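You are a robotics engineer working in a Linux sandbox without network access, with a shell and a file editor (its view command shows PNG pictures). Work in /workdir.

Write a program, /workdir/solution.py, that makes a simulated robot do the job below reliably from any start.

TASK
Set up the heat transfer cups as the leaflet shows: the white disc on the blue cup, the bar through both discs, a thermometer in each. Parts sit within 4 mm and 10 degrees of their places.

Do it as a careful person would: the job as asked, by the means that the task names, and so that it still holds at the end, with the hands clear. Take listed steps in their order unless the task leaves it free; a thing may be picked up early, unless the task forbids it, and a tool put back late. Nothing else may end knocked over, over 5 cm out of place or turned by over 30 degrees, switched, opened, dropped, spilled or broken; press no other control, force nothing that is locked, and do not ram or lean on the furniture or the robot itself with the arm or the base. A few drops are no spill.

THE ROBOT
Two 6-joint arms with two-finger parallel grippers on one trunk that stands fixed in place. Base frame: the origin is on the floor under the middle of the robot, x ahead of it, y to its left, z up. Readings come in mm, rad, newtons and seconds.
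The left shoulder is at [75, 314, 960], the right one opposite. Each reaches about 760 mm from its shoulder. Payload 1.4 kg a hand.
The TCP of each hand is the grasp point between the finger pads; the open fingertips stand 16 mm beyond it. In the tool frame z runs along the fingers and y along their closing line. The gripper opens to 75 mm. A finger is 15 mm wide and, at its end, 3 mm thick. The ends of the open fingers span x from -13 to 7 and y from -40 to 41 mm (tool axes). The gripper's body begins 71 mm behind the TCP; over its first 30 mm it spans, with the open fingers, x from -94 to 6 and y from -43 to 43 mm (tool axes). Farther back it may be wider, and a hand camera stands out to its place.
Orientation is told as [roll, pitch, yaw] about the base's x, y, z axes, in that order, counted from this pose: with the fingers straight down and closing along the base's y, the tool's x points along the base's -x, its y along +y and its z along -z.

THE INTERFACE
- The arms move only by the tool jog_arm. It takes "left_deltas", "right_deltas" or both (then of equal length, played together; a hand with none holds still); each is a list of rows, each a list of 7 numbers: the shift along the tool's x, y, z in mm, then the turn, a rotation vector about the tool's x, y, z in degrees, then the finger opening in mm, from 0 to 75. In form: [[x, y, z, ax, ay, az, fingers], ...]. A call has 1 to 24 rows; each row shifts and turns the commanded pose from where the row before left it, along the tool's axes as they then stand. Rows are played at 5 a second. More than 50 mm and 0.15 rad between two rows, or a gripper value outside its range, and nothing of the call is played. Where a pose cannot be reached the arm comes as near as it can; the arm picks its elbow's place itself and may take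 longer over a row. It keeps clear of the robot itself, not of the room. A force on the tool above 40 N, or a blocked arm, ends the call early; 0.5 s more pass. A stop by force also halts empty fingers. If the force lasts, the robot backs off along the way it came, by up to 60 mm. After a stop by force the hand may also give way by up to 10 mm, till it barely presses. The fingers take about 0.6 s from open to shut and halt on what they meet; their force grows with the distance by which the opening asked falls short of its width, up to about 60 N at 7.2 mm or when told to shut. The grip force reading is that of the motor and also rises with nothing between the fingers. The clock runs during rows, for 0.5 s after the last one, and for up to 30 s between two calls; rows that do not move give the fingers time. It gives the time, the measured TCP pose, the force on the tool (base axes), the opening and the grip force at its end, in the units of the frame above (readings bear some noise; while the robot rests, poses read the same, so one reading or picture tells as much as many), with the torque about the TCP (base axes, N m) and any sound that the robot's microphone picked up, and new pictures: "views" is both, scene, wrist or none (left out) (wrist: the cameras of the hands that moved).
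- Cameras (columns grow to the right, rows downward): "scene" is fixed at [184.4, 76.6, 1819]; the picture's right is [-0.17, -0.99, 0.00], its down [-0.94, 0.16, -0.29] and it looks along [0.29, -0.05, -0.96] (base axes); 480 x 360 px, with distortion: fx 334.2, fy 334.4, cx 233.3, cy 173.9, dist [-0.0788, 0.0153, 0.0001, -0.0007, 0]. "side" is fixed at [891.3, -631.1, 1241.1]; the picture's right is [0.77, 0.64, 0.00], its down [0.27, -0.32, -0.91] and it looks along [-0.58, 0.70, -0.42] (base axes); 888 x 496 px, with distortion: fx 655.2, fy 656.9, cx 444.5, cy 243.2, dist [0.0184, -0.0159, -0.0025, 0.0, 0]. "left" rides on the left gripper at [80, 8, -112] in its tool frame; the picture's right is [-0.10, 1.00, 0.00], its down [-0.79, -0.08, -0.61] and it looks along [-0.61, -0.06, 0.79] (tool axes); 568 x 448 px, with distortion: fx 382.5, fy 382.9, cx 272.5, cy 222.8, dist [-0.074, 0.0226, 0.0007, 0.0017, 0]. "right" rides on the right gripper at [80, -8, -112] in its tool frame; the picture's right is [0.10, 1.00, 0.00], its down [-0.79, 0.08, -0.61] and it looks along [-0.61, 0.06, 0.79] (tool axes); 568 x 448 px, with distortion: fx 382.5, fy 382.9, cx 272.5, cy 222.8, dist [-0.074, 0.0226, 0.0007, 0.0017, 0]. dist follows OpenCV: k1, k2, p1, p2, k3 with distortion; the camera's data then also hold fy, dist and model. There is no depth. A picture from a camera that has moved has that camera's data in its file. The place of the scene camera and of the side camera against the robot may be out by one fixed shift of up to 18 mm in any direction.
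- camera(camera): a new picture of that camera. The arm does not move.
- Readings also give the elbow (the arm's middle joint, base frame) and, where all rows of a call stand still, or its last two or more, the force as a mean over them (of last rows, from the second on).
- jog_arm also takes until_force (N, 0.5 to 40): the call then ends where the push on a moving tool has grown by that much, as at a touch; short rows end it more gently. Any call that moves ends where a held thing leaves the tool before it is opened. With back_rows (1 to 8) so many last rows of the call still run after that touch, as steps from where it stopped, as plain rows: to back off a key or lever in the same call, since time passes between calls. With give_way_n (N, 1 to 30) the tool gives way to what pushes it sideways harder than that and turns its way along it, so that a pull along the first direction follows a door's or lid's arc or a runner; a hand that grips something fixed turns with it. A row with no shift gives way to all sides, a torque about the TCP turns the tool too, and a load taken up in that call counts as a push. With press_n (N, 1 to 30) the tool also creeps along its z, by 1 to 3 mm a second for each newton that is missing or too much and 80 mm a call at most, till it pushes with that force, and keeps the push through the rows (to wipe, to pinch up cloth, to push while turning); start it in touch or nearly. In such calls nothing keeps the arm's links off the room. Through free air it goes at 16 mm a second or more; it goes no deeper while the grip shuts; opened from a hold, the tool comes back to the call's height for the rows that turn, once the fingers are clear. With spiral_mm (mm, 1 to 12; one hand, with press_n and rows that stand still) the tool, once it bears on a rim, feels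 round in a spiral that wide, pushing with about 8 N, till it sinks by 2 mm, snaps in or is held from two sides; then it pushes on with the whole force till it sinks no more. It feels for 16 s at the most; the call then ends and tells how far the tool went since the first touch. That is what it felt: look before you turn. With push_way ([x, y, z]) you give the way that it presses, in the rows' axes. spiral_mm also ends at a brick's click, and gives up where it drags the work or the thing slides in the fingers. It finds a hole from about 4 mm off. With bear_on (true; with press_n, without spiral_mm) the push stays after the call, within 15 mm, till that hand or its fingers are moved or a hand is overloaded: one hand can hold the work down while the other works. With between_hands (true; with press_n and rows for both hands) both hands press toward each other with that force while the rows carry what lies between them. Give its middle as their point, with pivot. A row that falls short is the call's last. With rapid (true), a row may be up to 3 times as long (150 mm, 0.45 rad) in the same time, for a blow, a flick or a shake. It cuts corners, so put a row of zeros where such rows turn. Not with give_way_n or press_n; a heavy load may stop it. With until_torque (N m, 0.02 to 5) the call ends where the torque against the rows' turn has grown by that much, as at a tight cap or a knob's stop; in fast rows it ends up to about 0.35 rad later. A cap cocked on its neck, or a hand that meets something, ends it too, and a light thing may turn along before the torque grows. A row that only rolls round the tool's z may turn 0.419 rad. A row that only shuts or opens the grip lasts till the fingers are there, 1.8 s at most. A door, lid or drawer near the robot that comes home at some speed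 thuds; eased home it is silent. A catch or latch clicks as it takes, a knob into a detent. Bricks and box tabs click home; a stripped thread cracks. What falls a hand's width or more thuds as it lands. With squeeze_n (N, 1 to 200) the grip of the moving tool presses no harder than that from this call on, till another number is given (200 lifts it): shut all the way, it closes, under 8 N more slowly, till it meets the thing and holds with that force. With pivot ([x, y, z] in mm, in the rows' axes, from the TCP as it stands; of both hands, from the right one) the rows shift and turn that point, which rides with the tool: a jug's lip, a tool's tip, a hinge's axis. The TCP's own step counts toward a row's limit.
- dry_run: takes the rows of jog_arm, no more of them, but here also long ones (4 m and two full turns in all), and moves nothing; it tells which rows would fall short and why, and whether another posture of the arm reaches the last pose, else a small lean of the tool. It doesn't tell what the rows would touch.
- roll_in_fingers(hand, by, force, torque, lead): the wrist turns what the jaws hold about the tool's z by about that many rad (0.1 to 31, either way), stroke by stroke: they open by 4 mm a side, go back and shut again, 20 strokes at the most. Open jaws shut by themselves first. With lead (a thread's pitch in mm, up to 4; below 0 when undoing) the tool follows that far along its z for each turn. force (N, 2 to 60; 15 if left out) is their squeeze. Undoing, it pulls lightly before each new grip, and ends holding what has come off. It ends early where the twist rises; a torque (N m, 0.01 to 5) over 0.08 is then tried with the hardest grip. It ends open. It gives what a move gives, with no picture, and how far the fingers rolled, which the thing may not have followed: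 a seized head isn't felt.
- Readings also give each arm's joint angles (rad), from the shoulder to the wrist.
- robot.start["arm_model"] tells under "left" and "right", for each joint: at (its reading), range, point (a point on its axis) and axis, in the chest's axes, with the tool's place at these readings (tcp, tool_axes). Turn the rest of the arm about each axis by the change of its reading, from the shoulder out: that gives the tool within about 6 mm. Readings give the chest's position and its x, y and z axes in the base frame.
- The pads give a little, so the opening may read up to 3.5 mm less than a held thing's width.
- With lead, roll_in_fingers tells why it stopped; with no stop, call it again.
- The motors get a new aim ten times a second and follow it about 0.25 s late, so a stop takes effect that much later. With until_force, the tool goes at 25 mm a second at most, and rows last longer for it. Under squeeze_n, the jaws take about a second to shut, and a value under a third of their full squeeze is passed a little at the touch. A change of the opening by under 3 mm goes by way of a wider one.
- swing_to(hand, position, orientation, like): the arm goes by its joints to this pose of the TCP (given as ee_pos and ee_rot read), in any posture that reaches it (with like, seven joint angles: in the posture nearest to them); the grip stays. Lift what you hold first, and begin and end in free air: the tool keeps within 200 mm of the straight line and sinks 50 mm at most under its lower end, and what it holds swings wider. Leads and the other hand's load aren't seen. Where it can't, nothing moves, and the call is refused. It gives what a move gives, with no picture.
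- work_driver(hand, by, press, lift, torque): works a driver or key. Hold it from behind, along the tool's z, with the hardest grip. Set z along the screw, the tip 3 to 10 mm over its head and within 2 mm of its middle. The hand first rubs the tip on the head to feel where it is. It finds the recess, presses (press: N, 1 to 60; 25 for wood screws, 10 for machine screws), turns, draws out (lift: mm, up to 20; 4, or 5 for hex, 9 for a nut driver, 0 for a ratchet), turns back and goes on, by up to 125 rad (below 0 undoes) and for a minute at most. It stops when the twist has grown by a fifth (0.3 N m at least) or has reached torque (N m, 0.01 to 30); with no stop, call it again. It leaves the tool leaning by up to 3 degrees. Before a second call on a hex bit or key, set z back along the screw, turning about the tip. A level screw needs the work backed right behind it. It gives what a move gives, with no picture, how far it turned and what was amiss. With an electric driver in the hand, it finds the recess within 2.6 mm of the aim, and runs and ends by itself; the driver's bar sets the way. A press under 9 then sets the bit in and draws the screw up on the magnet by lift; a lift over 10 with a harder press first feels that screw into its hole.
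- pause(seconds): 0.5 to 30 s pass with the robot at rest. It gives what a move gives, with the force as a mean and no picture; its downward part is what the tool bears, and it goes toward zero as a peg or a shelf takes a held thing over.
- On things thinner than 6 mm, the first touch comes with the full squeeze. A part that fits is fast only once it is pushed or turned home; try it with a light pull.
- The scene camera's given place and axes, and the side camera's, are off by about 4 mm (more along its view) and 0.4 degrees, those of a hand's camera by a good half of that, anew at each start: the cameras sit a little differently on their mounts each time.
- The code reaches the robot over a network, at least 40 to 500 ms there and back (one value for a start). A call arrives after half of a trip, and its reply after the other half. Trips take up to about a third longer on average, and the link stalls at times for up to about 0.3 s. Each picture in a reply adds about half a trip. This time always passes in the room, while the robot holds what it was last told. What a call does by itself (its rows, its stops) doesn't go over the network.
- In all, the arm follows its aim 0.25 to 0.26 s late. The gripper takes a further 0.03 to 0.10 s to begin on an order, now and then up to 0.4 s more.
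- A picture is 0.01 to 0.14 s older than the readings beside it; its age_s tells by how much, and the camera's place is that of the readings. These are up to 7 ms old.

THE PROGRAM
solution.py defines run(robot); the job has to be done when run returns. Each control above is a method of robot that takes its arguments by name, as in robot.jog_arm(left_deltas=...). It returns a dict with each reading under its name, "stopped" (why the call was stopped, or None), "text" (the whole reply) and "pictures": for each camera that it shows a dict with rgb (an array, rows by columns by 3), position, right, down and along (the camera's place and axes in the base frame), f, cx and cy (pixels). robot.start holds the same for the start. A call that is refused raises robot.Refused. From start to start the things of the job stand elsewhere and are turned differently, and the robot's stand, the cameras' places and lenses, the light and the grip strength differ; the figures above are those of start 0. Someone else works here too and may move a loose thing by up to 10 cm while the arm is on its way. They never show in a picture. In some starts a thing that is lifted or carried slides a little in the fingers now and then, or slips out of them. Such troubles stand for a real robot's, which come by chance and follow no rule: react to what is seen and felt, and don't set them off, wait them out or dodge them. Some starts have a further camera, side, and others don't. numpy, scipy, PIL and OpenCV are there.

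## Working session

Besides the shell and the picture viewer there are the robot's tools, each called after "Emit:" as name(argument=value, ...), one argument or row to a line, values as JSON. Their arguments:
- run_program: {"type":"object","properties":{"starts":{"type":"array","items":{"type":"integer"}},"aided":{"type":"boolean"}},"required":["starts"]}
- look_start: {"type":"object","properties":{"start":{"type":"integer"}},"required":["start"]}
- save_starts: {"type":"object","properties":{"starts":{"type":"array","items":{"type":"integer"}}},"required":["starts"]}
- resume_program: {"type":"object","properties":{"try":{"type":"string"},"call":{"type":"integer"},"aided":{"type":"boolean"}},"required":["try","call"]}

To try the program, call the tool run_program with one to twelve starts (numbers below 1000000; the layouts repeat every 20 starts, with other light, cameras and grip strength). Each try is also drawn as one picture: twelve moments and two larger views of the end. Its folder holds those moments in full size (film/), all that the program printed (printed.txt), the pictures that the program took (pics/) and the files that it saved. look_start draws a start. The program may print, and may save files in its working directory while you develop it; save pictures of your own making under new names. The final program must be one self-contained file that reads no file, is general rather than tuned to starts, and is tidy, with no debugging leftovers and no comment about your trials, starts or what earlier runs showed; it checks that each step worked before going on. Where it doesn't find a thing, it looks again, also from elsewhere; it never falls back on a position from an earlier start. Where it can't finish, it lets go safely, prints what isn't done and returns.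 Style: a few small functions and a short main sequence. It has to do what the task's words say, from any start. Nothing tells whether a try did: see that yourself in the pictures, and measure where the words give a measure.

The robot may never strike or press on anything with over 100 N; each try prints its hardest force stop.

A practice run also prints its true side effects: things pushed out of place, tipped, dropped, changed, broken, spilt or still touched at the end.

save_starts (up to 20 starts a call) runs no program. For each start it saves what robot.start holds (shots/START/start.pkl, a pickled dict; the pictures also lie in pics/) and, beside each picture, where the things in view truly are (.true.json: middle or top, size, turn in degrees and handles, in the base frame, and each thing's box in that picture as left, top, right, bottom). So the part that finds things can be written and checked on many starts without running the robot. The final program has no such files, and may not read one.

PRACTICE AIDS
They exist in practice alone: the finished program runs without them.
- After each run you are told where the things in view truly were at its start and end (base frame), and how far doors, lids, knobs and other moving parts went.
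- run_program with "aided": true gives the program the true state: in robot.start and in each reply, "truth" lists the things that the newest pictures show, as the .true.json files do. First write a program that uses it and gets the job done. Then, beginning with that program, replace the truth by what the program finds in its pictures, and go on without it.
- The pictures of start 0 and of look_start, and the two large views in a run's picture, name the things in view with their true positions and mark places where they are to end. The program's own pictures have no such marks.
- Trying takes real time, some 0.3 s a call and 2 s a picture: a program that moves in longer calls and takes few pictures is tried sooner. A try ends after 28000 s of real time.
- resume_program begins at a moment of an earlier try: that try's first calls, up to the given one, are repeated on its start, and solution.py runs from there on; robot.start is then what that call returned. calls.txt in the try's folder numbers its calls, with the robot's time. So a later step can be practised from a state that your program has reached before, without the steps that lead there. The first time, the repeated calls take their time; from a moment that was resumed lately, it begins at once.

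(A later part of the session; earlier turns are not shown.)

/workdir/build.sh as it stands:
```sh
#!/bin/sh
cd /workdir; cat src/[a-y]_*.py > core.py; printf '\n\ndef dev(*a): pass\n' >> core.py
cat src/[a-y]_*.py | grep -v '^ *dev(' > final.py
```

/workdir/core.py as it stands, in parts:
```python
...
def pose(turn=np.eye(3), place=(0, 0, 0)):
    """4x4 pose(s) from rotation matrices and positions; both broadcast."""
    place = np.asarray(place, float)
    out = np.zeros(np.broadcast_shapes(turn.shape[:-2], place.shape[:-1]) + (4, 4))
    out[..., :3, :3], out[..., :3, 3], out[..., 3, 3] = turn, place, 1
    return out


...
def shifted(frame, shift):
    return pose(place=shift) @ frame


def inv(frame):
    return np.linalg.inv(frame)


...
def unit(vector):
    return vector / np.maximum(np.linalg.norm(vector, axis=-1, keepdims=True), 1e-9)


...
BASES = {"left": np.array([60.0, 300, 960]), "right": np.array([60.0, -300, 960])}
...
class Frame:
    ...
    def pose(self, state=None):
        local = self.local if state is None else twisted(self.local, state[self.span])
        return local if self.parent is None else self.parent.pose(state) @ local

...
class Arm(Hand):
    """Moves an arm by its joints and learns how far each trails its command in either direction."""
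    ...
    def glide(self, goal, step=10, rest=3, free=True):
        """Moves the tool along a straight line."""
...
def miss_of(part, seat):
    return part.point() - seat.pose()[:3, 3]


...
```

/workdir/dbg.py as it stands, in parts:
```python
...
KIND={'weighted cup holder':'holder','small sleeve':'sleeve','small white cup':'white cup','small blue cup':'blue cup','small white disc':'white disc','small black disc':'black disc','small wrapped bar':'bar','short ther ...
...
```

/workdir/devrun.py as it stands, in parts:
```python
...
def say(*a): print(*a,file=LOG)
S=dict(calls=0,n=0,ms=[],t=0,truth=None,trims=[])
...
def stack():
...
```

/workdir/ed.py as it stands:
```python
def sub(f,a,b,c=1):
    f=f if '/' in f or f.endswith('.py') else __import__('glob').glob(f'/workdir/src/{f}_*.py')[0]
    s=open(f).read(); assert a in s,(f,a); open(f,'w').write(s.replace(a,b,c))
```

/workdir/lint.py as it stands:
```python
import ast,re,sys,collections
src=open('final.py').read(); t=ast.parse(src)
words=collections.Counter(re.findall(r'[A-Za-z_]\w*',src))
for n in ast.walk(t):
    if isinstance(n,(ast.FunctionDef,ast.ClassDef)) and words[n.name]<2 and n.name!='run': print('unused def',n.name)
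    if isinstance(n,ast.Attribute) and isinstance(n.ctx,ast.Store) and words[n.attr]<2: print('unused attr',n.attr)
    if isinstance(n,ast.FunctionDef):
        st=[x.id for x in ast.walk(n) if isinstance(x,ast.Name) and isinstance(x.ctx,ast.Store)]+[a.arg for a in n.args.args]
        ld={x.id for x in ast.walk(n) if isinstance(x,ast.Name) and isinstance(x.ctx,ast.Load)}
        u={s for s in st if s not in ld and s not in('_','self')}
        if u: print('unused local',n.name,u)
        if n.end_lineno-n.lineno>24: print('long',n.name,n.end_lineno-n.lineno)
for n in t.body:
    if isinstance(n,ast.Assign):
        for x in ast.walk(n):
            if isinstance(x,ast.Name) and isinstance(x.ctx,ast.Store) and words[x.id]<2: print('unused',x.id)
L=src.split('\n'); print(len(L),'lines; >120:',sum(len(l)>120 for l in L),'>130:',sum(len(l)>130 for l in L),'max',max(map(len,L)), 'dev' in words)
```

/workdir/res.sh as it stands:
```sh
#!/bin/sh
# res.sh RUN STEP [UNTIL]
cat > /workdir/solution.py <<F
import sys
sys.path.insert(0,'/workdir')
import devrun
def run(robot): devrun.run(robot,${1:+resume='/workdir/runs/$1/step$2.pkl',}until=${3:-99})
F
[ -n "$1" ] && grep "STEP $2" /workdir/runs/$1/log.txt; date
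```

```bash
cd /workdir; for r in 021_start127 021_start155 021_start188; do echo "## $r"; grep -E 'PLAN|stack|lower|hover|PLACED' runs/$r/log.txt | awk '/PLAN/{print; next} {buf[NR]=$0} /PLACED/{print buf[NR-3]; print buf[NR-2]; print buf[NR-1]; print} /stack/{print}' | cut -c1-200 | grep -v '^$'; done | head -150
```

```text
## 021_start127
PLAN sleeve [579.8 113.3 739.9] yaw 0 left pitch 48 cost 1.3 direct
    lower 10.2 xyz [ 1.6 -0.6 14.4] rot [ 0.2 -0.1  0.1] F [-0.6  1.   0.5]
    lower 7.2 xyz [-2.  -0.6  5.2] rot [0.1 0.6 0.1] F [0.8 0.9 1. ]
    lower -0.5 xyz [0.5 0.2 1.8] rot [-0.1 -0.2 -0. ] F [ 0.1 -0.1  0.9]
PLACED sleeve xyz [ 0.  -1.5 -0.2] rot [-0.1 -0.7 -0.1] at [587.1 -80.4 749.7]
   stack h [546. -57.] 155.0 | sle- -0.8,-0.8
PLAN sleeve [390.2 299.3 740. ] yaw 0 left pitch 24 cost 0.1 direct
    lower -2.5 xyz [1.3 1.  1.1] rot [0.4 0.5 0.2] F [ 0.5 -0.9  3.7]
    lower 1.5 xyz [1.3 1.3 2.9] rot [ 0.7 -0.   0.2] F [ 3.7 -2.9 -0.2]
    lower 1.5 xyz [0.7 1.6 3. ] rot [0.6 0.1 0.2] F [-3.8  2.5 -0.5]
PLACED sleeve xyz [-1.2 -0.6  0.1] rot [-0.2  0.   0.1] at [487.4 -32.3 750. ]
   stack h [546. -57.] 155.0 | sle- -0.8,-0.8; sle+ -1.2,-1.2
PLAN white cup [544.6 244.6 740. ] yaw 0 left pitch 48 cost 1.4 direct
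    lower 15.7 xyz [-1.2 -1.6 13.6] rot [-0.1  0.2 -0. ] F [-1.1  0.4  0.8]
    lower 5.9 xyz [1.2 0.8 7.9] rot [-0.1  0.2  0.1] F [-0.9  0.5  1.5]
    lower 1.5 xyz [ 0.2 -0.6  1.6] rot [ 0.  -0.1 -0.1] F [ 0.6 -1.   0.3]
PLACED white cup xyz [-1.9  0.6 -0.4] rot [-0.4  2.4 -0.1] at [584.  -75.  755.6]
   stack h [546. -57.] 155.0 | sle- -1.8,0.2; whc- -1.8,0.2; sle+ -1.2,-1.2
PLAN blue cup [ 355.7 -340.9  740. ] yaw -0 right pitch 20 cost 0.0 direct
    lower 10.6 xyz [ 2.3  1.7 14.9] rot [ 0.5 -0.5 -0.2] F [-1.4 -1.   1.2]
    lower 8.0 xyz [-0.7  0.2  8.3] rot [ 0.2 -0.1 -0.1] F [-0.5  0.6  1.5]
    lower 1.5 xyz [-0.7  0.2  0.4] rot [-0.1  0.1 -0.1] F [-2.3 -0.3  0. ]
PLACED blue cup xyz [-1.5 -0.6 -1.1] rot [-1.2  1.4 -0.1] at [484.5 -32.  755. ]
   stack h [546. -57.] 155.0 | sle- -1.8,0.2; whc- -1.8,0.2; sle+ -1.2,-1.2; blc+ -2.2,-1.2
PLAN black disc [388.5 126.3 740. ] yaw -2 left pitch 16 cost 5.3 RELAY
PLAN black disc [386.8  46.1 740. ] yaw 96 right pitch 32 cost 0.3 direct
    lower 9.8 xyz [0.8 0.2 9.7] rot [-0.1 -0.1  0.1] F [-1.7 -1.2  0.6]
    lower 6.7 xyz [ 0.9 -0.1  9.5] rot [-0.1 -0.1  0.1] F [-0.8 -0.3  0.7]
    lower 3.7 xyz [-0.7 -0.5  1.6] rot [ 0.4 -0.7  0.1] F [-2.7 -0.6  0.1]
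PLACED black disc xyz [-0.3 -0.4  0.4] rot [-0.2  0.1  0.2] at [585.4 -75.4 823.3]
   stack h [546. -57.] 155.0 | sle- -1.8,0.2; whc- -1.8,0.2; bli- -2.8,-0.8 t1; sle+ -1.2,-1.2; blc+ -2.2,-1.2
PLAN white disc [ 726.8 -318.9  740. ] yaw -105 right pitch 44 cost 34.6 direct
    lower 0.7 xyz [-1.3 -1.2  0.8] rot [-0.9 -0.1 -0.8] F [-0.9 -1.3  1.4]
    lower 1.5 xyz [ 1.6 -1.5  2.2] rot [ 0.1 -0.  -0.5] F [-0.6  0.1  0.4]
    lower 1.5 xyz [-0.7  0.6  1.3] rot [-0.  -0.  -0.1] F [-3.  -0.8  0.7]
PLACED white disc xyz [ 0.2 -0.7  0.7] rot [ 0.4 -0.2 -0.3] at [484.9 -31.3 824. ]
   stack h [546. -57.] 155.0 | sle- -1.8,0.2; whc- -1.8,0.2; bli- -2.8,-0.8 t1; sle+ -1.2,-1.2; blc+ -2.2,-2.2; whi+ -1.2,-2.2 t0
PLAN bar [ 591.1 -223.7  747.9] yaw -79 right pitch 30 cost 1.0 direct
    lower 21.7 xyz [ 0.1  0.7 23.9] rot [ 0.1 -0.1  0.1] F [0.6 0.6 0.9]
    lower 9.7 xyz [ 0.9  1.1 11.4] rot [-0.  -0.1  0. ] F [-0.1  0.7  0.6]
    lower 1.5 xyz [-0.2 -0.8  0.6] rot [ 0.1  0.1 -0.2] F [0.6 0.3 0.1]
PLACED bar xyz [-0.7 -0.2  0.5] rot [-0.4  0.3 -0.4] at [534.8 -53.8 760.1]
   stack h [546. -57.] 155.0 | sle- -0.8,0.2; whc- -0.8,-0.8; bli- -0.8,-0.8 t3; bar+ -1.0,-2.0 t0; sle+ -2.2,-1.2; blc+ -1.2,-1.2; whi+ -1.2,-2.2 t0
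PLAN thermometer [ 496.2 -342.1  748. ] yaw 0 right pitch 48 cost 1.6 direct
    lower 1.5 xyz [ 1.9 -0.7  1.7] rot [ 0.  -0.3 -0.1] F [0.4 0.5 0.7]
    lower 1.5 xyz [0.4 1.6 0.8] rot [-0.  -0.2  0.2] F [-2.5 -1.3 -1.4]
    lower 1.5 xyz [ 1.9 -1.7  0.7] rot [-0.2 -0.2  0.1] F [-3.1 -0.6 -1. ]
PLACED thermometer xyz [ 2.2 -1.  -1.1] rot [-0.  -0.8  0.7] at [598.9 -79.9 758.2]
   stack h [546. -57.] 155.0 | sle- -0.8,-0.8; whc- -0.8,-0.8; bli- -0.8,0.2 t6; the- -0.9,0.5; bar+ -1.0,-2.0 t1; sle+ -2.2,-1.2; blc+ -1.2,-1.2; whi+ -1.2,-2.2 t0
PLAN thermometer [ 559.1 -346.6  747.9] yaw -0 right pitch 36 cost 0.5 direct
    lower 19.0 xyz [ 0.  -0.9 14.9] rot [ 0.1  0.4 -0. ] F [0.6 0.9 2.6]
    lower 2.9 xyz [0.  0.2 4. ] rot [-0.1 -0.1 -0. ] F [3.5 1.7 0.7]
    lower 1.4 xyz [-0.2  0.9  0.8] rot [ 0.  -0.1 -0. ] F [-0.5  0.1  3.4]
PLACED thermometer xyz [1.6 0.6 0. ] rot [-0.4 -1.3  1.8] at [477.6 -27.7 759.8]
   stack h [546. -57.] 155.0 | sle- -0.8,-0.8; whc- -0.8,-0.8; bli- -1.8,0.2 t3; the- -2.9,0.5; bar+ -2.0,-1.0 t1; sle+ -1.2,-1.2; blc+ -1.2,-2.2; whi+ -2.2,-2.2 t2; the+ -3.1,-3.5
## 021_start155
PLAN sleeve [284.9 436.3 740. ] yaw 0 left pitch 20 cost 0.1 direct
    lower 8.5 xyz [-0.8 -0.4 10.5] rot [ 0. -0.  0.] F [-0.1  0.4  1.2]
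    lower 5.5 xyz [ 0.  -0.4  9.3] rot [-0.2 -0.   0. ] F [-0.3 -0.4  1.9]
    lower 1.5 xyz [ 0.8 -0.9  2. ] rot [0.  0.1 0.1] F [-0.6  0.7  1.4]
PLACED sleeve xyz [ 0.  -0.4 -1. ] rot [-0.1  0.4  0.1] at [483.7 195.  749. ]
   stack h [515. 154.] 124.0 | sle+ -1.2,0.4
PLAN sleeve [272.1 217.8 740. ] yaw -0 right pitch 44 cost 1.0 direct
    lower 9.3 xyz [ 0.2  1.  13.8] rot [ 0.4 -0.3  0.1] F [-0.2  0.6  1.1]
    lower 6.3 xyz [-0.9 -1.4  6.7] rot [-0.3 -0.3 -0.1] F [-0.1  0.4  0.1]
    lower 1.5 xyz [-1.1 -0.1  2.1] rot [-0.2 -0.   0.1] F [-1.7 -1.5  2.6]
PLACED sleeve xyz [ 0.3 -0.3  0.2] rot [ 0.3 -0.5  0. ] at [543.7 101.8 750.4]
   stack h [515. 154.] 124.0 | sle- -0.8,-0.4; sle+ -1.2,0.4
PLAN blue cup [ 351.1 -348.4  740. ] yaw 0 right pitch 48 cost 1.5 direct
    lower 25.3 xyz [-0.8  0.4 25.9] rot [-0.2 -0.  -0.1] F [0.6 0.1 1.3]
    lower 13.3 xyz [-0.8  0.5 13.6] rot [-0.3 -0.1 -0. ] F [-0.8  0.2  0.5]
    lower 1.5 xyz [-0.4 -0.9  1.7] rot [ 0.   0.1 -0. ] F [-0.6 -1.1  2. ]
PLACED blue cup xyz [ 1.  -0.5  1.4] rot [-0.5  0.2 -0.1] at [483.2 193.5 757.5]
   stack h [515. 154.] 124.0 | sle- -0.8,-0.4; sle+ -1.2,-0.6; blc+ -0.2,-1.6
PLAN white cup [465.7 408.  740. ] yaw -0 left pitch 24 cost 0.1 direct
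    lower 18.2 xyz [-0.5  0.3 17.6] rot [0.1 0.1 0.1] F [0.2 0.4 0.4]
    lower 5.6 xyz [-0.2 -0.5  7.5] rot [-0.1  0.1 -0.2] F [0.1 0.3 0.2]
    lower 1.5 xyz [-0.5  0.6  0.5] rot [ 0.1 -0.2 -0. ] F [0.1 0.6 1. ]
PLACED white cup xyz [-0.6  0.   0.2] rot [-0.1  0.1 -0.2] at [542.3 102.9 756.5]
   stack h [515. 154.] 124.0 | sle- -0.8,0.6; whc- -1.8,0.6; sle+ -1.2,-0.6; blc+ -0.2,-1.6
PLAN white disc [ 319.4 -248.   740.1] yaw 112 left pitch 48 cost 4.9 direct
    lower 8.8 xyz [-1.3  0.2  5.4] rot [-0.4 -0.1  0. ] F [-2.6  2.   0. ]
    lower 2.4 xyz [-1.4  0.1  2.8] rot [-0.5  0.1 -0.1] F [-0.3  0.7  0.9]
    lower 1.5 xyz [ 0.5 -0.9  3. ] rot [-0.3 -0.2 -0.1] F [-3.1  2.6 -0.1]
PLACED white disc xyz [ 0.4 -0.3  0.9] rot [ 0.5  0.2 -1.4] at [484.3 193.3 824.2]
   stack h [515. 154.] 124.0 | sle- -0.8,0.6; whc- -1.8,0.6; sle+ -1.2,-0.6; blc+ -0.2,-1.6; whi+ 0.8,-1.6 t1
PLAN black disc [608.8 455.4 740. ] yaw -167 left pitch 24 cost 0.2 direct
    lower 3.8 xyz [-0.   0.   6.5] rot [-0.5 -0.5 -0.1] F [-1.2  0.2  0.7]
    lower 0.8 xyz [-1.1 -0.1  3.1] rot [-0.2 -0.8 -0.1] F [-0.2  0.3  0.8]
    lower -0.7 xyz [0.4 0.5 1.3] rot [-0.2  0.   0.1] F [ 4.2 -1.6  1.1]
PLACED black disc xyz [-0.8 -1.2  0.4] rot [ 0.1 -0.2 -0.4] at [541.3 102.1 823.8]
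   stack h [515. 154.] 124.0 | sle- -0.8,-0.4; whc- -1.8,-0.4; bli- -2.8,-1.4 t0; sle+ -1.2,-0.6; blc+ -0.2,-1.6; whi+ 0.8,-1.6 t1
PLAN bar [ 481.1 -112.8  748. ] yaw -95 left pitch 33 cost 1.2 direct
    lower 25.4 xyz [ 0.2 -0.3 25.7] rot [-0.1 -0.2 -0.1] F [-1.1  0.3  2. ]
    lower 13.4 xyz [-0.2  0.  11.4] rot [-0.1  0.2 -0. ] F [-0.5  0.4  0.8]
    lower -0.5 xyz [-0.4  0.   0.3] rot [-0.   0.1 -0.1] F [-0.7  0.6  0.9]
PLACED bar xyz [-1.1  0.1 -0.1] rot [-0.7  0.5 -0.5] at [510.  148.9 759.4]
   stack h [515. 154.] 124.0 | sle- -0.8,-0.4; whc- -1.8,-1.4; bli- -1.8,-0.4 t1; bar+ -2.0,0.0 t0; sle+ -1.2,-0.6; blc+ -1.2,-0.6; whi+ -1.2,-0.6 t-2
PLAN thermometer [ 541.2 -233.2  747.9] yaw -0 right pitch 64 cost 3.0 direct
    lower 17.0 xyz [-0.4 -0.7 19.8] rot [-0.1 -0.  -0. ] F [-0.3  0.5  0.8]
    lower 5.0 xyz [-0.9  1.1  5.6] rot [0.  0.1 0.3] F [0.2 0.9 1.4]
    lower 1.5 xyz [-0.1  0.2  0.7] rot [-0.2  0.1  0.2] F [-0.2 -0.3  1.4]
PLACED thermometer xyz [0.2 0.2 0.7] rot [-0.  -0.6  1. ] at [549.6  92.8 757.7]
   stack h [515. 154.] 124.0 | sle- -0.8,-0.4; whc- -0.8,0.6; bli- -1.8,0.6 t1; the- -2.3,-0.1; bar+ -2.0,0.0 t1; sle+ -1.2,-0.6; blc+ -2.2,-1.6; whi+ -3.2,-1.6 t2
PLAN thermometer [550.2  94.5 757.3] yaw 16 left pitch 40 cost 0.7 direct
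    lower 15.6 xyz [ 0.7 -0.8 15.5] rot [-0.1 -0.1 -0.1] F [0.  0.1 1.1]
    lower 3.5 xyz [-0.1 -0.1  3.7] rot [-0.  -0.2 -0. ] F [0.2 0.1 2.1]
    lower 1.5 xyz [ 0.9 -0.3  2.3] rot [-0.  -0.2 -0. ] F [-0.5 -0.2  1.6]
PLACED thermometer xyz [2.2 0.4 0.8] rot [-0.2 -1.7 -0.9] at [478.7 202.  758.5]
   stack h [515. 154.] 124.0 | sle- 0.2,-0.4; whc- 1.2,-0.4; bli- 1.2,0.6 t2; bar+ -1.0,0.0 t2; sle+ -1.2,-0.6; blc+ -2.2,-0.6; whi+ -3.2,-0.6 t1; the+ -4.7,-0.9
PLAN thermometer [ 593.6 -269.5  747.8] yaw -0 right pitch 60 cost 2.4 direct
    lower 26.7 xyz [-0.8 -0.4 27.2] rot [ 0.1  0.1 -0.4] F [ 3.6 -0.8  0.5]
    lower 17.2 xyz [-0.8  1.  15. ] rot [0.2 0.1 0. ] F [-0.1  0.2  2. ]
    lower 3.0 xyz [-0.9 -0.7  2.9] rot [ 0.   0.1 -0.2] F [0.3 0.3 2.2]
PLACED thermometer xyz [6.4 0.3 1.2] rot [ 0.2 -3.7 -0.2] at [ 601.2 -269.4  749. ]
   stack h [515. 154.] 124.0 | sle- -0.8,-0.4; whc- -0.8,-1.4; bli- -1.8,-2.4 t-4; bar+ -2.0,-1.0 t0; sle+ -1.2,-0.6; blc+ -2.2,-0.6; whi+ -2.2,-1.6 t0; the+ -3.7,-1.9
    lower 3.0 xyz [-0.9 -0.7  2.9] rot [ 0.   0.1 -0.2] F [0.3 0.3 2.2]
PLACED thermometer xyz [6.4 0.3 1.2] rot [ 0.2 -3.7 -0.2] at [ 601.2 -269.4  749. ]
   stack h [515. 154.] 124.0 | sle- -0.8,-0.4; whc- -0.8,-1.4; bli- -1.8,-2.4 t-4; bar+ -2.0,-1.0 t0; sle+ -1.2,-0.6; blc+ -2.2,-0.6; whi+ -2.2,-1.6 t0; the+ -3.7,-1.9
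PLACED thermometer xyz [ 2.  -1.5 -0.7] rot [ 0.1 -2.2 -0.2] at [ 596.8 -271.2  747.1]
   stack h [515. 154.] 124.0 | sle- -0.8,-0.4; whc- -0.8,-1.4; bli- -1.8,-2.4 t-4; bar+ -2.0,-1.0 t0; sle+ -1.2,-0.6; blc+ -2.2,-0.6; whi+ -2.2,-1.6 t0; the+ -3.7,-1.9
PLAN thermometer [ 595.3 -270.1  747.8] yaw 5 right pitch 60 cost 2.4 direct
    lower 2.1 xyz [-0.8  1.3  2.3] rot [-0.   0.2  0.3] F [0.1 0.3 1.4]
    lower 1.5 xyz [ 1.7 -0.4  2.4] rot [ 0.2 -0.2 -0.1] F [2.9 2.  0.4]
    lower 1.5 xyz [0.3 1.7 3. ] rot [ 0.1 -0.2  0.1] F [-0.3 -0.3 -2.4]
PLACED thermometer xyz [0.4 0.3 0.6] rot [-0.4 -1.3  1.3] at [550.7  92.7 757.4]
   stack h [515. 154.] 124.0 | sle- 0.2,0.6; whc- 0.2,0.6; bli- 0.2,-0.4 t1; the- -0.3,0.9; bar+ -1.0,0.0 t1; sle+ -1.2,-0.6; blc+ -2.2,-0.6; whi+ -2.2,-1.6 t0; the+ -3.7,-1.9
## 021_start188
PLAN sleeve [366.3 311.5 739.9] yaw 0 left pitch 16 cost 0.0 direct
    lower 0.9 xyz [ 1.5  0.8 -0. ] rot [-0.  -0.4  0.2] F [2.6 0.4 0.5]
    lower 1.5 xyz [ 2.  -0.9  0.4] rot [-0.  -0.4  0. ] F [-1.2 -1.4 -1.6]
    lower 1.5 xyz [ 2.  -0.9  0.6] rot [-0.  -0.4  0. ] F [-0.9  0.2 -1.5]
PLACED sleeve xyz [-0.1  0.2 -1.1] rot [0.2 0.2 0.1] at [477.1 401.7 749.2]
   stack h [485. 343.] -90.0 | sle- -1.0,0.0
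PLAN sleeve [223.8 248.6 739.9] yaw 0 left pitch 8 cost 1.2 direct
    lower 11.2 xyz [-1.3 -0.8  9.8] rot [ 0.  -0.4  0. ] F [-2.3  0.6  0.6]
    lower 5.7 xyz [ 1.3 -0.4  8. ] rot [ 0.2 -0.3 -0.1] F [-4.2  0.3  0. ]
    lower 1.5 xyz [ 0.3 -0.4  1. ] rot [ 0.1 -0.4 -0.1] F [-0.1  0.3  1.7]
PLACED sleeve xyz [-0.4  0.2 -1.4] rot [1.1 0.7 0.1] at [475.4 292.4 748.9]
   stack h [485. 343.] -90.0 | sle- -1.0,0.0; sle+ -1.0,1.0
PLAN white cup [490.1  81.6 739.9] yaw 0 left pitch 16 cost 0.0 direct
    lower 19.6 xyz [-0.6  0.1 19.6] rot [ 0.1 -0.   0.1] F [ 0.2 -0.9  1.3]
    lower 7.6 xyz [-1.1 -0.   8.1] rot [ 0.1 -0.   0.1] F [ 0.5 -0.5  1.2]
    lower 1.5 xyz [-1.   0.3  1.1] rot [0.1 0.1 0.1] F [0.9 0.1 0.7]
PLACED white cup xyz [-1.   0.5  0.7] rot [ 0.4 -0.1  0.1] at [472.1 404.  757.4]
   stack h [485. 343.] -90.0 | sle- -1.0,0.0; whc- -2.0,0.0; sle+ -1.0,1.0
PLAN blue cup [ 566.7 -124.5  739.9] yaw -0 right pitch 20 cost 5.2 RELAY
PLAN blue cup [373.6  27.9 740. ] yaw 50 left pitch 16 cost 0.0 direct
    lower 20.5 xyz [ 0.4 -0.9 20.4] rot [-0.1  0.2  0.2] F [1.1 0.6 1.4]
```

```bash
cd /workdir; export OMP_NUM_THREADS=1 OPENBLAS_NUM_THREADS=1; ./build.sh; cat >> devrun.py <<'E'

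def watch_truth():
    """log the truth after each call near a seat"""
    _lower,_check,_play=core.lower,core.check_seat,Arm.play
    def lower(arm,part,seat,h):
        S['watch']=(part,seat); return _lower(arm,part,seat,h)
    def check(*a):
        S['watch']=None; return _check(*a)
    def play(self,commands=(),rest=3,**o):
        _play(self,commands,rest,**o)
        if S.get('watch') and 'views' not in o and miss_of(*S['watch'])[2]<16:
            part,seat=S['watch']; r=self.robot.camera(camera=self.side)
            t=[x for x in S['truth'] if KIND.get(x['name'])==part.kind]
            say('      W',[f.name for f in traceback.extract_stack()][-4:-1],'open %.1f'%self.opening,'bel',miss_of(part,seat),[(x['foot_top_z'],x.get('tilt')) for x in t],stack().split('|')[-1])
    core.lower,core.check_seat,Arm.play=lower,check,play
E
cat > solution.py <<'E'
import sys
sys.path.insert(0,'/workdir')
import devrun
devrun.watch_truth()
def run(robot): devrun.run(robot,resume='/workdir/runs/021_start188/step0.pkl',until=3)
E
grep STEP runs/021_start188/log.txt; cat shots/8/pics/*scene.true.json | head -c 1500
```

```text
=== STEP 0 after call 17 t 65 real 52
=== STEP 1 after call 51 t 134 real 120
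=== STEP 2 after call 83 t 202 real 181
=== STEP 3 after call 117 t 269 real 253
=== STEP 4 after call 180 t 422 real 379
=== STEP 5 after call 220 t 510 real 473
=== STEP 6 after call 285 t 679 real 615
=== STEP 7 after call 367 t 864 real 821
=== STEP 8 after call 445 t 1073 real 1074
{"time_s": 0.0, "things": [{"name": "weighted cup holder", "centre": [485.0, 343.0, 752.0], "size": [220.0, 96.0, 24.0], "yaw": -90.0, "tilt": 0, "foot_top_z": [740.0, 764.0], "box": [136, 111, 194, 160]}, {"name": "small sleeve", "centre": [231.0, 246.0, 770.0], "size": [60.0, 60.0, 60.0], "yaw": 114.0, "tilt": 0, "foot_top_z": [740.0, 800.0], "box": [118, 191, 143, 215]}, {"name": "small white cup", "centre": [498.0, 77.0, 777.0], "size": [49.0, 49.0, 75.0], "yaw": -46.0, "tilt": 0, "foot_top_z": [740.0, 815.0], "box": [217, 154, 233, 177]}, {"name": "small black disc", "centre": [308.0, 123.0, 749.0], "size": [58.0, 58.0, 19.0], "yaw": 178.0, "tilt": 0, "foot_top_z": [740.0, 759.0], "box": [169, 199, 187, 217]}, {"name": "small sleeve", "centre": [369.0, 309.0, 770.0], "size": [60.0, 60.0, 60.0], "yaw": -18.0, "tilt": 0, "foot_top_z": [740.0, 800.0], "box": [133, 148, 155, 171]}, {"name": "small blue cup", "centre": [574.0, -129.0, 777.0], "size": [49.0, 49.0, 75.0], "yaw": -88.0, "tilt": 0, "foot_top_z": [740.0, 815.0], "box": [285, 170, 304, 194]}, {"name": "small white disc", "centre": [590.0, -395.0, 749.0], "size": [58.0, 58.0, 19.0], "yaw": -130.0, "tilt": 0, "foot_top_z": [740.0, 759.0], "box": [359, 218, 379, 238]}, {"name": "small wrapped bar", "centre": [483.0, -76.0, 812.0], "size": [97.0, 27.0, 129.0], "yaw": -75.0, "tilt": 0, "foot_top_z": [748.0, 877.0], "box": [247, 178, 283, 205]}, {"name": "short thermometer", "centre": [554.0, -297.0, 848.0], "size": [13.
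```

Emit:
resume_program(
  try="021_start188",
  call=17,
  aided=true,
)

```text
start 188: the program ran to its end; ended at 293 s after 127 calls; force stops 0; side effects: none; picture: runs/022_start188/film.png
truly, at the start (base frame, mm): weighted cup holder middle [485.0, 343.0, 752.0], turned -90.0 degrees; small sleeve middle [231.0, 246.0, 770.0], turned 114.0 degrees; small white cup middle [498.0, 77.0, 777.0], turned -46.0 degrees; small black disc middle [308.0, 123.0, 749.0], turned 178.0 degrees; small sleeve middle [369.0, 309.0, 770.0], turned -18.0 degrees; small blue cup middle [574.0, -129.0, 777.0], turned -88.0 degrees; small white disc middle [590.0, -395.0, 749.0], turned -130.0 degrees; small wrapped bar middle [483.0, -76.0, 812.0], turned -75.0 degrees; short thermometer middle [554.0, -297.0, 848.0], turned -74.0 degrees; short thermometer middle [615.0, -276.0, 848.0], turned -74.0 degrees; green and blue rung middle [245.0, -590.0, 753.0], turned -176.0 degrees; thumb nut middle [385.0, -590.0, 749.0], turned -90.0 degrees; green and blue rung middle [245.0, -665.0, 753.0], turned -4.0 degrees; red and yellow rung middle [400.0, -665.0, 753.0], turned 3.0 degrees; red and yellow rung middle [245.0, -740.0, 753.0], turned 6.0 degrees; red and yellow rung middle [400.0, -740.0, 753.0], turned 174.0 degrees
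truly, at the end (base frame, mm): weighted cup holder middle [485.0, 343.0, 752.0], turned -90.0 degrees; small sleeve middle [484.0, 288.0, 780.0], turned 87.0 degrees; small white cup middle [483.0, 398.0, 793.0], turned -31.0 degrees; small black disc middle [308.0, 123.0, 749.0], turned 178.0 degrees; small sleeve middle [484.0, 398.0, 780.0], turned -31.0 degrees; small blue cup middle [574.0, -129.0, 777.0], turned -88.0 degrees; small white disc middle [590.0, -395.0, 749.0], turned -130.0 degrees; small wrapped bar middle [483.0, -76.0, 812.0], turned -75.0 degrees; short thermometer middle [554.0, -297.0, 848.0], turned -74.0 degrees; short thermometer middle [615.0, -276.0, 848.0], turned -74.0 degrees; green and blue rung middle [245.0, -590.0, 753.0], turned -176.0 degrees; green and blue rung middle [245.0, -665.0, 753.0], turned -4.0 degrees; red and yellow rung middle [245.0, -740.0, 753.0], turned 6.0 degrees; thumb nut middle [385.0, -590.0, 749.0], turned -90.0 degrees; stopwatch middle [404.0, 674.0, 748.0], turned -105.0 degrees; red and yellow rung middle [400.0, -665.0, 753.0], turned 3.0 degrees
done
real 200 cpu 33
```

```bash
cd /workdir; grep -E ' W |PLA' runs/022_start188/log.txt | cut -c1-220
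```

```text
PLAN sleeve [366.4 311.6 739.9] yaw 0 left pitch 16 cost 0.0 direct
      W ['lower', 'sink', 'follow'] open 59.2 bel [-1.5 -0.5 10.6] [([740.0, 800.0], 0), ([761.0, 823.0], 2)]  sle- -3.0,-1.0
      W ['lower', 'sink', 'follow'] open 59.2 bel [-1.6 -0.3 10.4] [([740.0, 800.0], 0), ([760.0, 823.0], 2)]  sle- -3.0,-1.0
      W ['lower', 'sink', 'follow'] open 59.2 bel [-1.4 -0.3 10.1] [([740.0, 800.0], 0), ([760.0, 823.0], 2)]  sle- -3.0,-1.0
      W ['lower', 'sink', 'follow'] open 59.2 bel [ 1.3 -1.3  2.6] [([740.0, 800.0], 0), ([753.0, 815.0], 2)]  sle- -1.0,0.0
      W ['let_go', 'glide', 'follow'] open 59.2 bel [1.2 1.1 0.8] [([740.0, 800.0], 0), ([750.0, 811.0], 1)]  sle- -1.0,0.0
      W ['let_go', 'glide', 'follow'] open 59.2 bel [ 1.6 -1.1  0.5] [([740.0, 800.0], 0), ([750.0, 811.0], 1)]  sle- -1.0,0.0
      W ['put_in', 'let_go', 'relax'] open 59.2 bel [ 1.6 -0.8  0. ] [([740.0, 800.0], 0), ([750.0, 811.0], 1)]  sle- -1.0,0.0
      W ['let_go', 'back_off', 'fingers'] open 75.0 bel [ 1.6 -0.8  0. ] [([740.0, 800.0], 0), ([750.0, 810.0], 0)]  sle- -1.0,0.0
      W ['back_off', 'glide', 'follow'] open 75.0 bel [ 1.6 -0.8  0. ] [([740.0, 800.0], 0), ([750.0, 810.0], 0)]  sle- -1.0,0.0
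PLACED sleeve xyz [-0.6  0.1 -1.1] rot [ 0.   0.5 -0.1] at [477.  402.1 749.1]
PLAN sleeve [224.  248.8 739.9] yaw 0 left pitch 8 cost 1.2 direct
      W ['lower', 'sink', 'follow'] open 59.2 bel [ 1.1  0.4 15.4] [([767.0, 828.0], 1), ([750.0, 810.0], 0)]  sle- -1.0,0.0; sle+ -0.0,2.0
      W ['lower', 'sink', 'follow'] open 59.2 bel [ 0.5  0.9 14.5] [([766.0, 827.0], 1), ([750.0, 810.0], 0)]  sle- -1.0,0.0; sle+ -1.0,2.0
      W ['lower', 'sink', 'follow'] open 59.2 bel [ 0.5  0.6 13.3] [([765.0, 826.0], 1), ([750.0, 810.0], 0)]  sle- -1.0,0.0; sle+ -1.0,2.0
      W ['lower', 'sink', 'follow'] open 59.2 bel [-0.3  0.2  9.2] [([761.0, 821.0], 0), ([750.0, 810.0], 0)]  sle- -1.0,0.0; sle+ -1.0,2.0
      W ['lower', 'glide', 'follow'] open 59.2 bel [-0.7  0.8  2.7] [([755.0, 815.0], 0), ([750.0, 810.0], 0)]  sle- -1.0,0.0; sle+ -1.0,1.0
      W ['put_in', 'let_go', 'relax'] open 59.2 bel [-0.5  1.   3.5] [([755.0, 815.0], 0), ([750.0, 810.0], 0)]  sle- -1.0,0.0; sle+ -1.0,1.0
      W ['let_go', 'back_off', 'fingers'] open 75.0 bel [-0.5  1.   0.7] [([750.0, 810.0], 0), ([750.0, 810.0], 0)]  sle- -1.0,0.0; sle+ -1.0,0.0
      W ['back_off', 'glide', 'follow'] open 75.0 bel [-0.5  1.   0.7] [([750.0, 810.0], 0), ([750.0, 810.0], 0)]  sle- -1.0,0.0; sle+ -1.0,0.0
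PLACED sleeve xyz [-0.7 -0.4 -1.5] rot [ 0.7  0.5 -0. ] at [475.  292.4 748.7]
PLAN white cup [491.2  82.9 739.9] yaw 0 left pitch 16 cost 0.0 direct
      W ['lower', 'glide', 'follow'] open 48.0 bel [-0.5  0.  10.5] [([766.0, 842.0], 1)]  sle- -1.0,0.0; whc- -1.0,1.0; sle+ -1.0,0.0
      W ['lower', 'glide', 'follow'] open 48.0 bel [-0.9 -0.2  0.3] [([756.0, 831.0], 0)]  sle- -1.0,0.0; whc- -2.0,0.0; sle+ -1.0,0.0
      W ['put_in', 'let_go', 'relax'] open 48.0 bel [-0.8  1.1  1. ] [([756.0, 831.0], 0)]  sle- -1.0,0.0; whc- -2.0,0.0; sle+ -1.0,0.0
      W ['let_go', 'back_off', 'fingers'] open 75.0 bel [-0.8  1.1  0.2] [([756.0, 831.0], 0)]  sle- -1.0,0.0; whc- -2.0,0.0; sle+ -1.0,0.0
      W ['back_off', 'glide', 'follow'] open 75.0 bel [-0.8  1.1  0.2] [([756.0, 831.0], 0)]  sle- -1.0,0.0; whc- -2.0,0.0; sle+ -1.0,0.0
PLACED white cup xyz [-1.   0.2  0.3] rot [0.3 0.1 0.4] at [472.3 404.4 756.9]
```

```bash
cd /workdir; export OMP_NUM_THREADS=1 OPENBLAS_NUM_THREADS=1; cp -r src bak/src9; cat > /tmp/e1.py <<'E'
from ed import sub
sub('k','''def well_in(part, seat):''','''def aim(arm, seat, height):
    """A part's pose in its seat, a little outward: sinking by the shoulder pushes all that has play inward."""
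    place = seat.pose(height)
    return shifted(place, 1.2 * unit((place[:3, 3] - BASES[arm.side]) * (1, 1, 0)))


def well_in(part, seat):''')
sub('k','''            arm.glide(seat.pose(wanted) @ inv(part.local), step=4''','''            arm.glide(aim(arm, seat, wanted) @ inv(part.local), step=4''')
sub('k','''        if np.linalg.norm(miss_of(part, seat)[:2]) > 1.2:
            arm.glide(seat.pose(max(miss_of(part, seat)[2], 1.5)) @ inv(part.local), step=5, rest=2, free=False)
''','''        place = aim(arm, seat, max(miss_of(part, seat)[2], 1.5))
        if np.linalg.norm((place - part.pose())[:2, 3]) > 1.2:
            arm.glide(place @ inv(part.local), step=5, rest=2, free=False)
''')
E
PYTHONPATH=. python /tmp/e1.py; ./build.sh; ./res.sh; cat solution.py; python lint.py | tail -5
```

```text
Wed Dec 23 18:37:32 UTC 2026
import sys
sys.path.insert(0,'/workdir')
import devrun
def run(robot): devrun.run(robot,until=99)
long plan_move 38
long fit_part 27
unused local edges {'eye'}
long guesses 28
2024 lines; >120: 76 >130: 26 max 150 False
```

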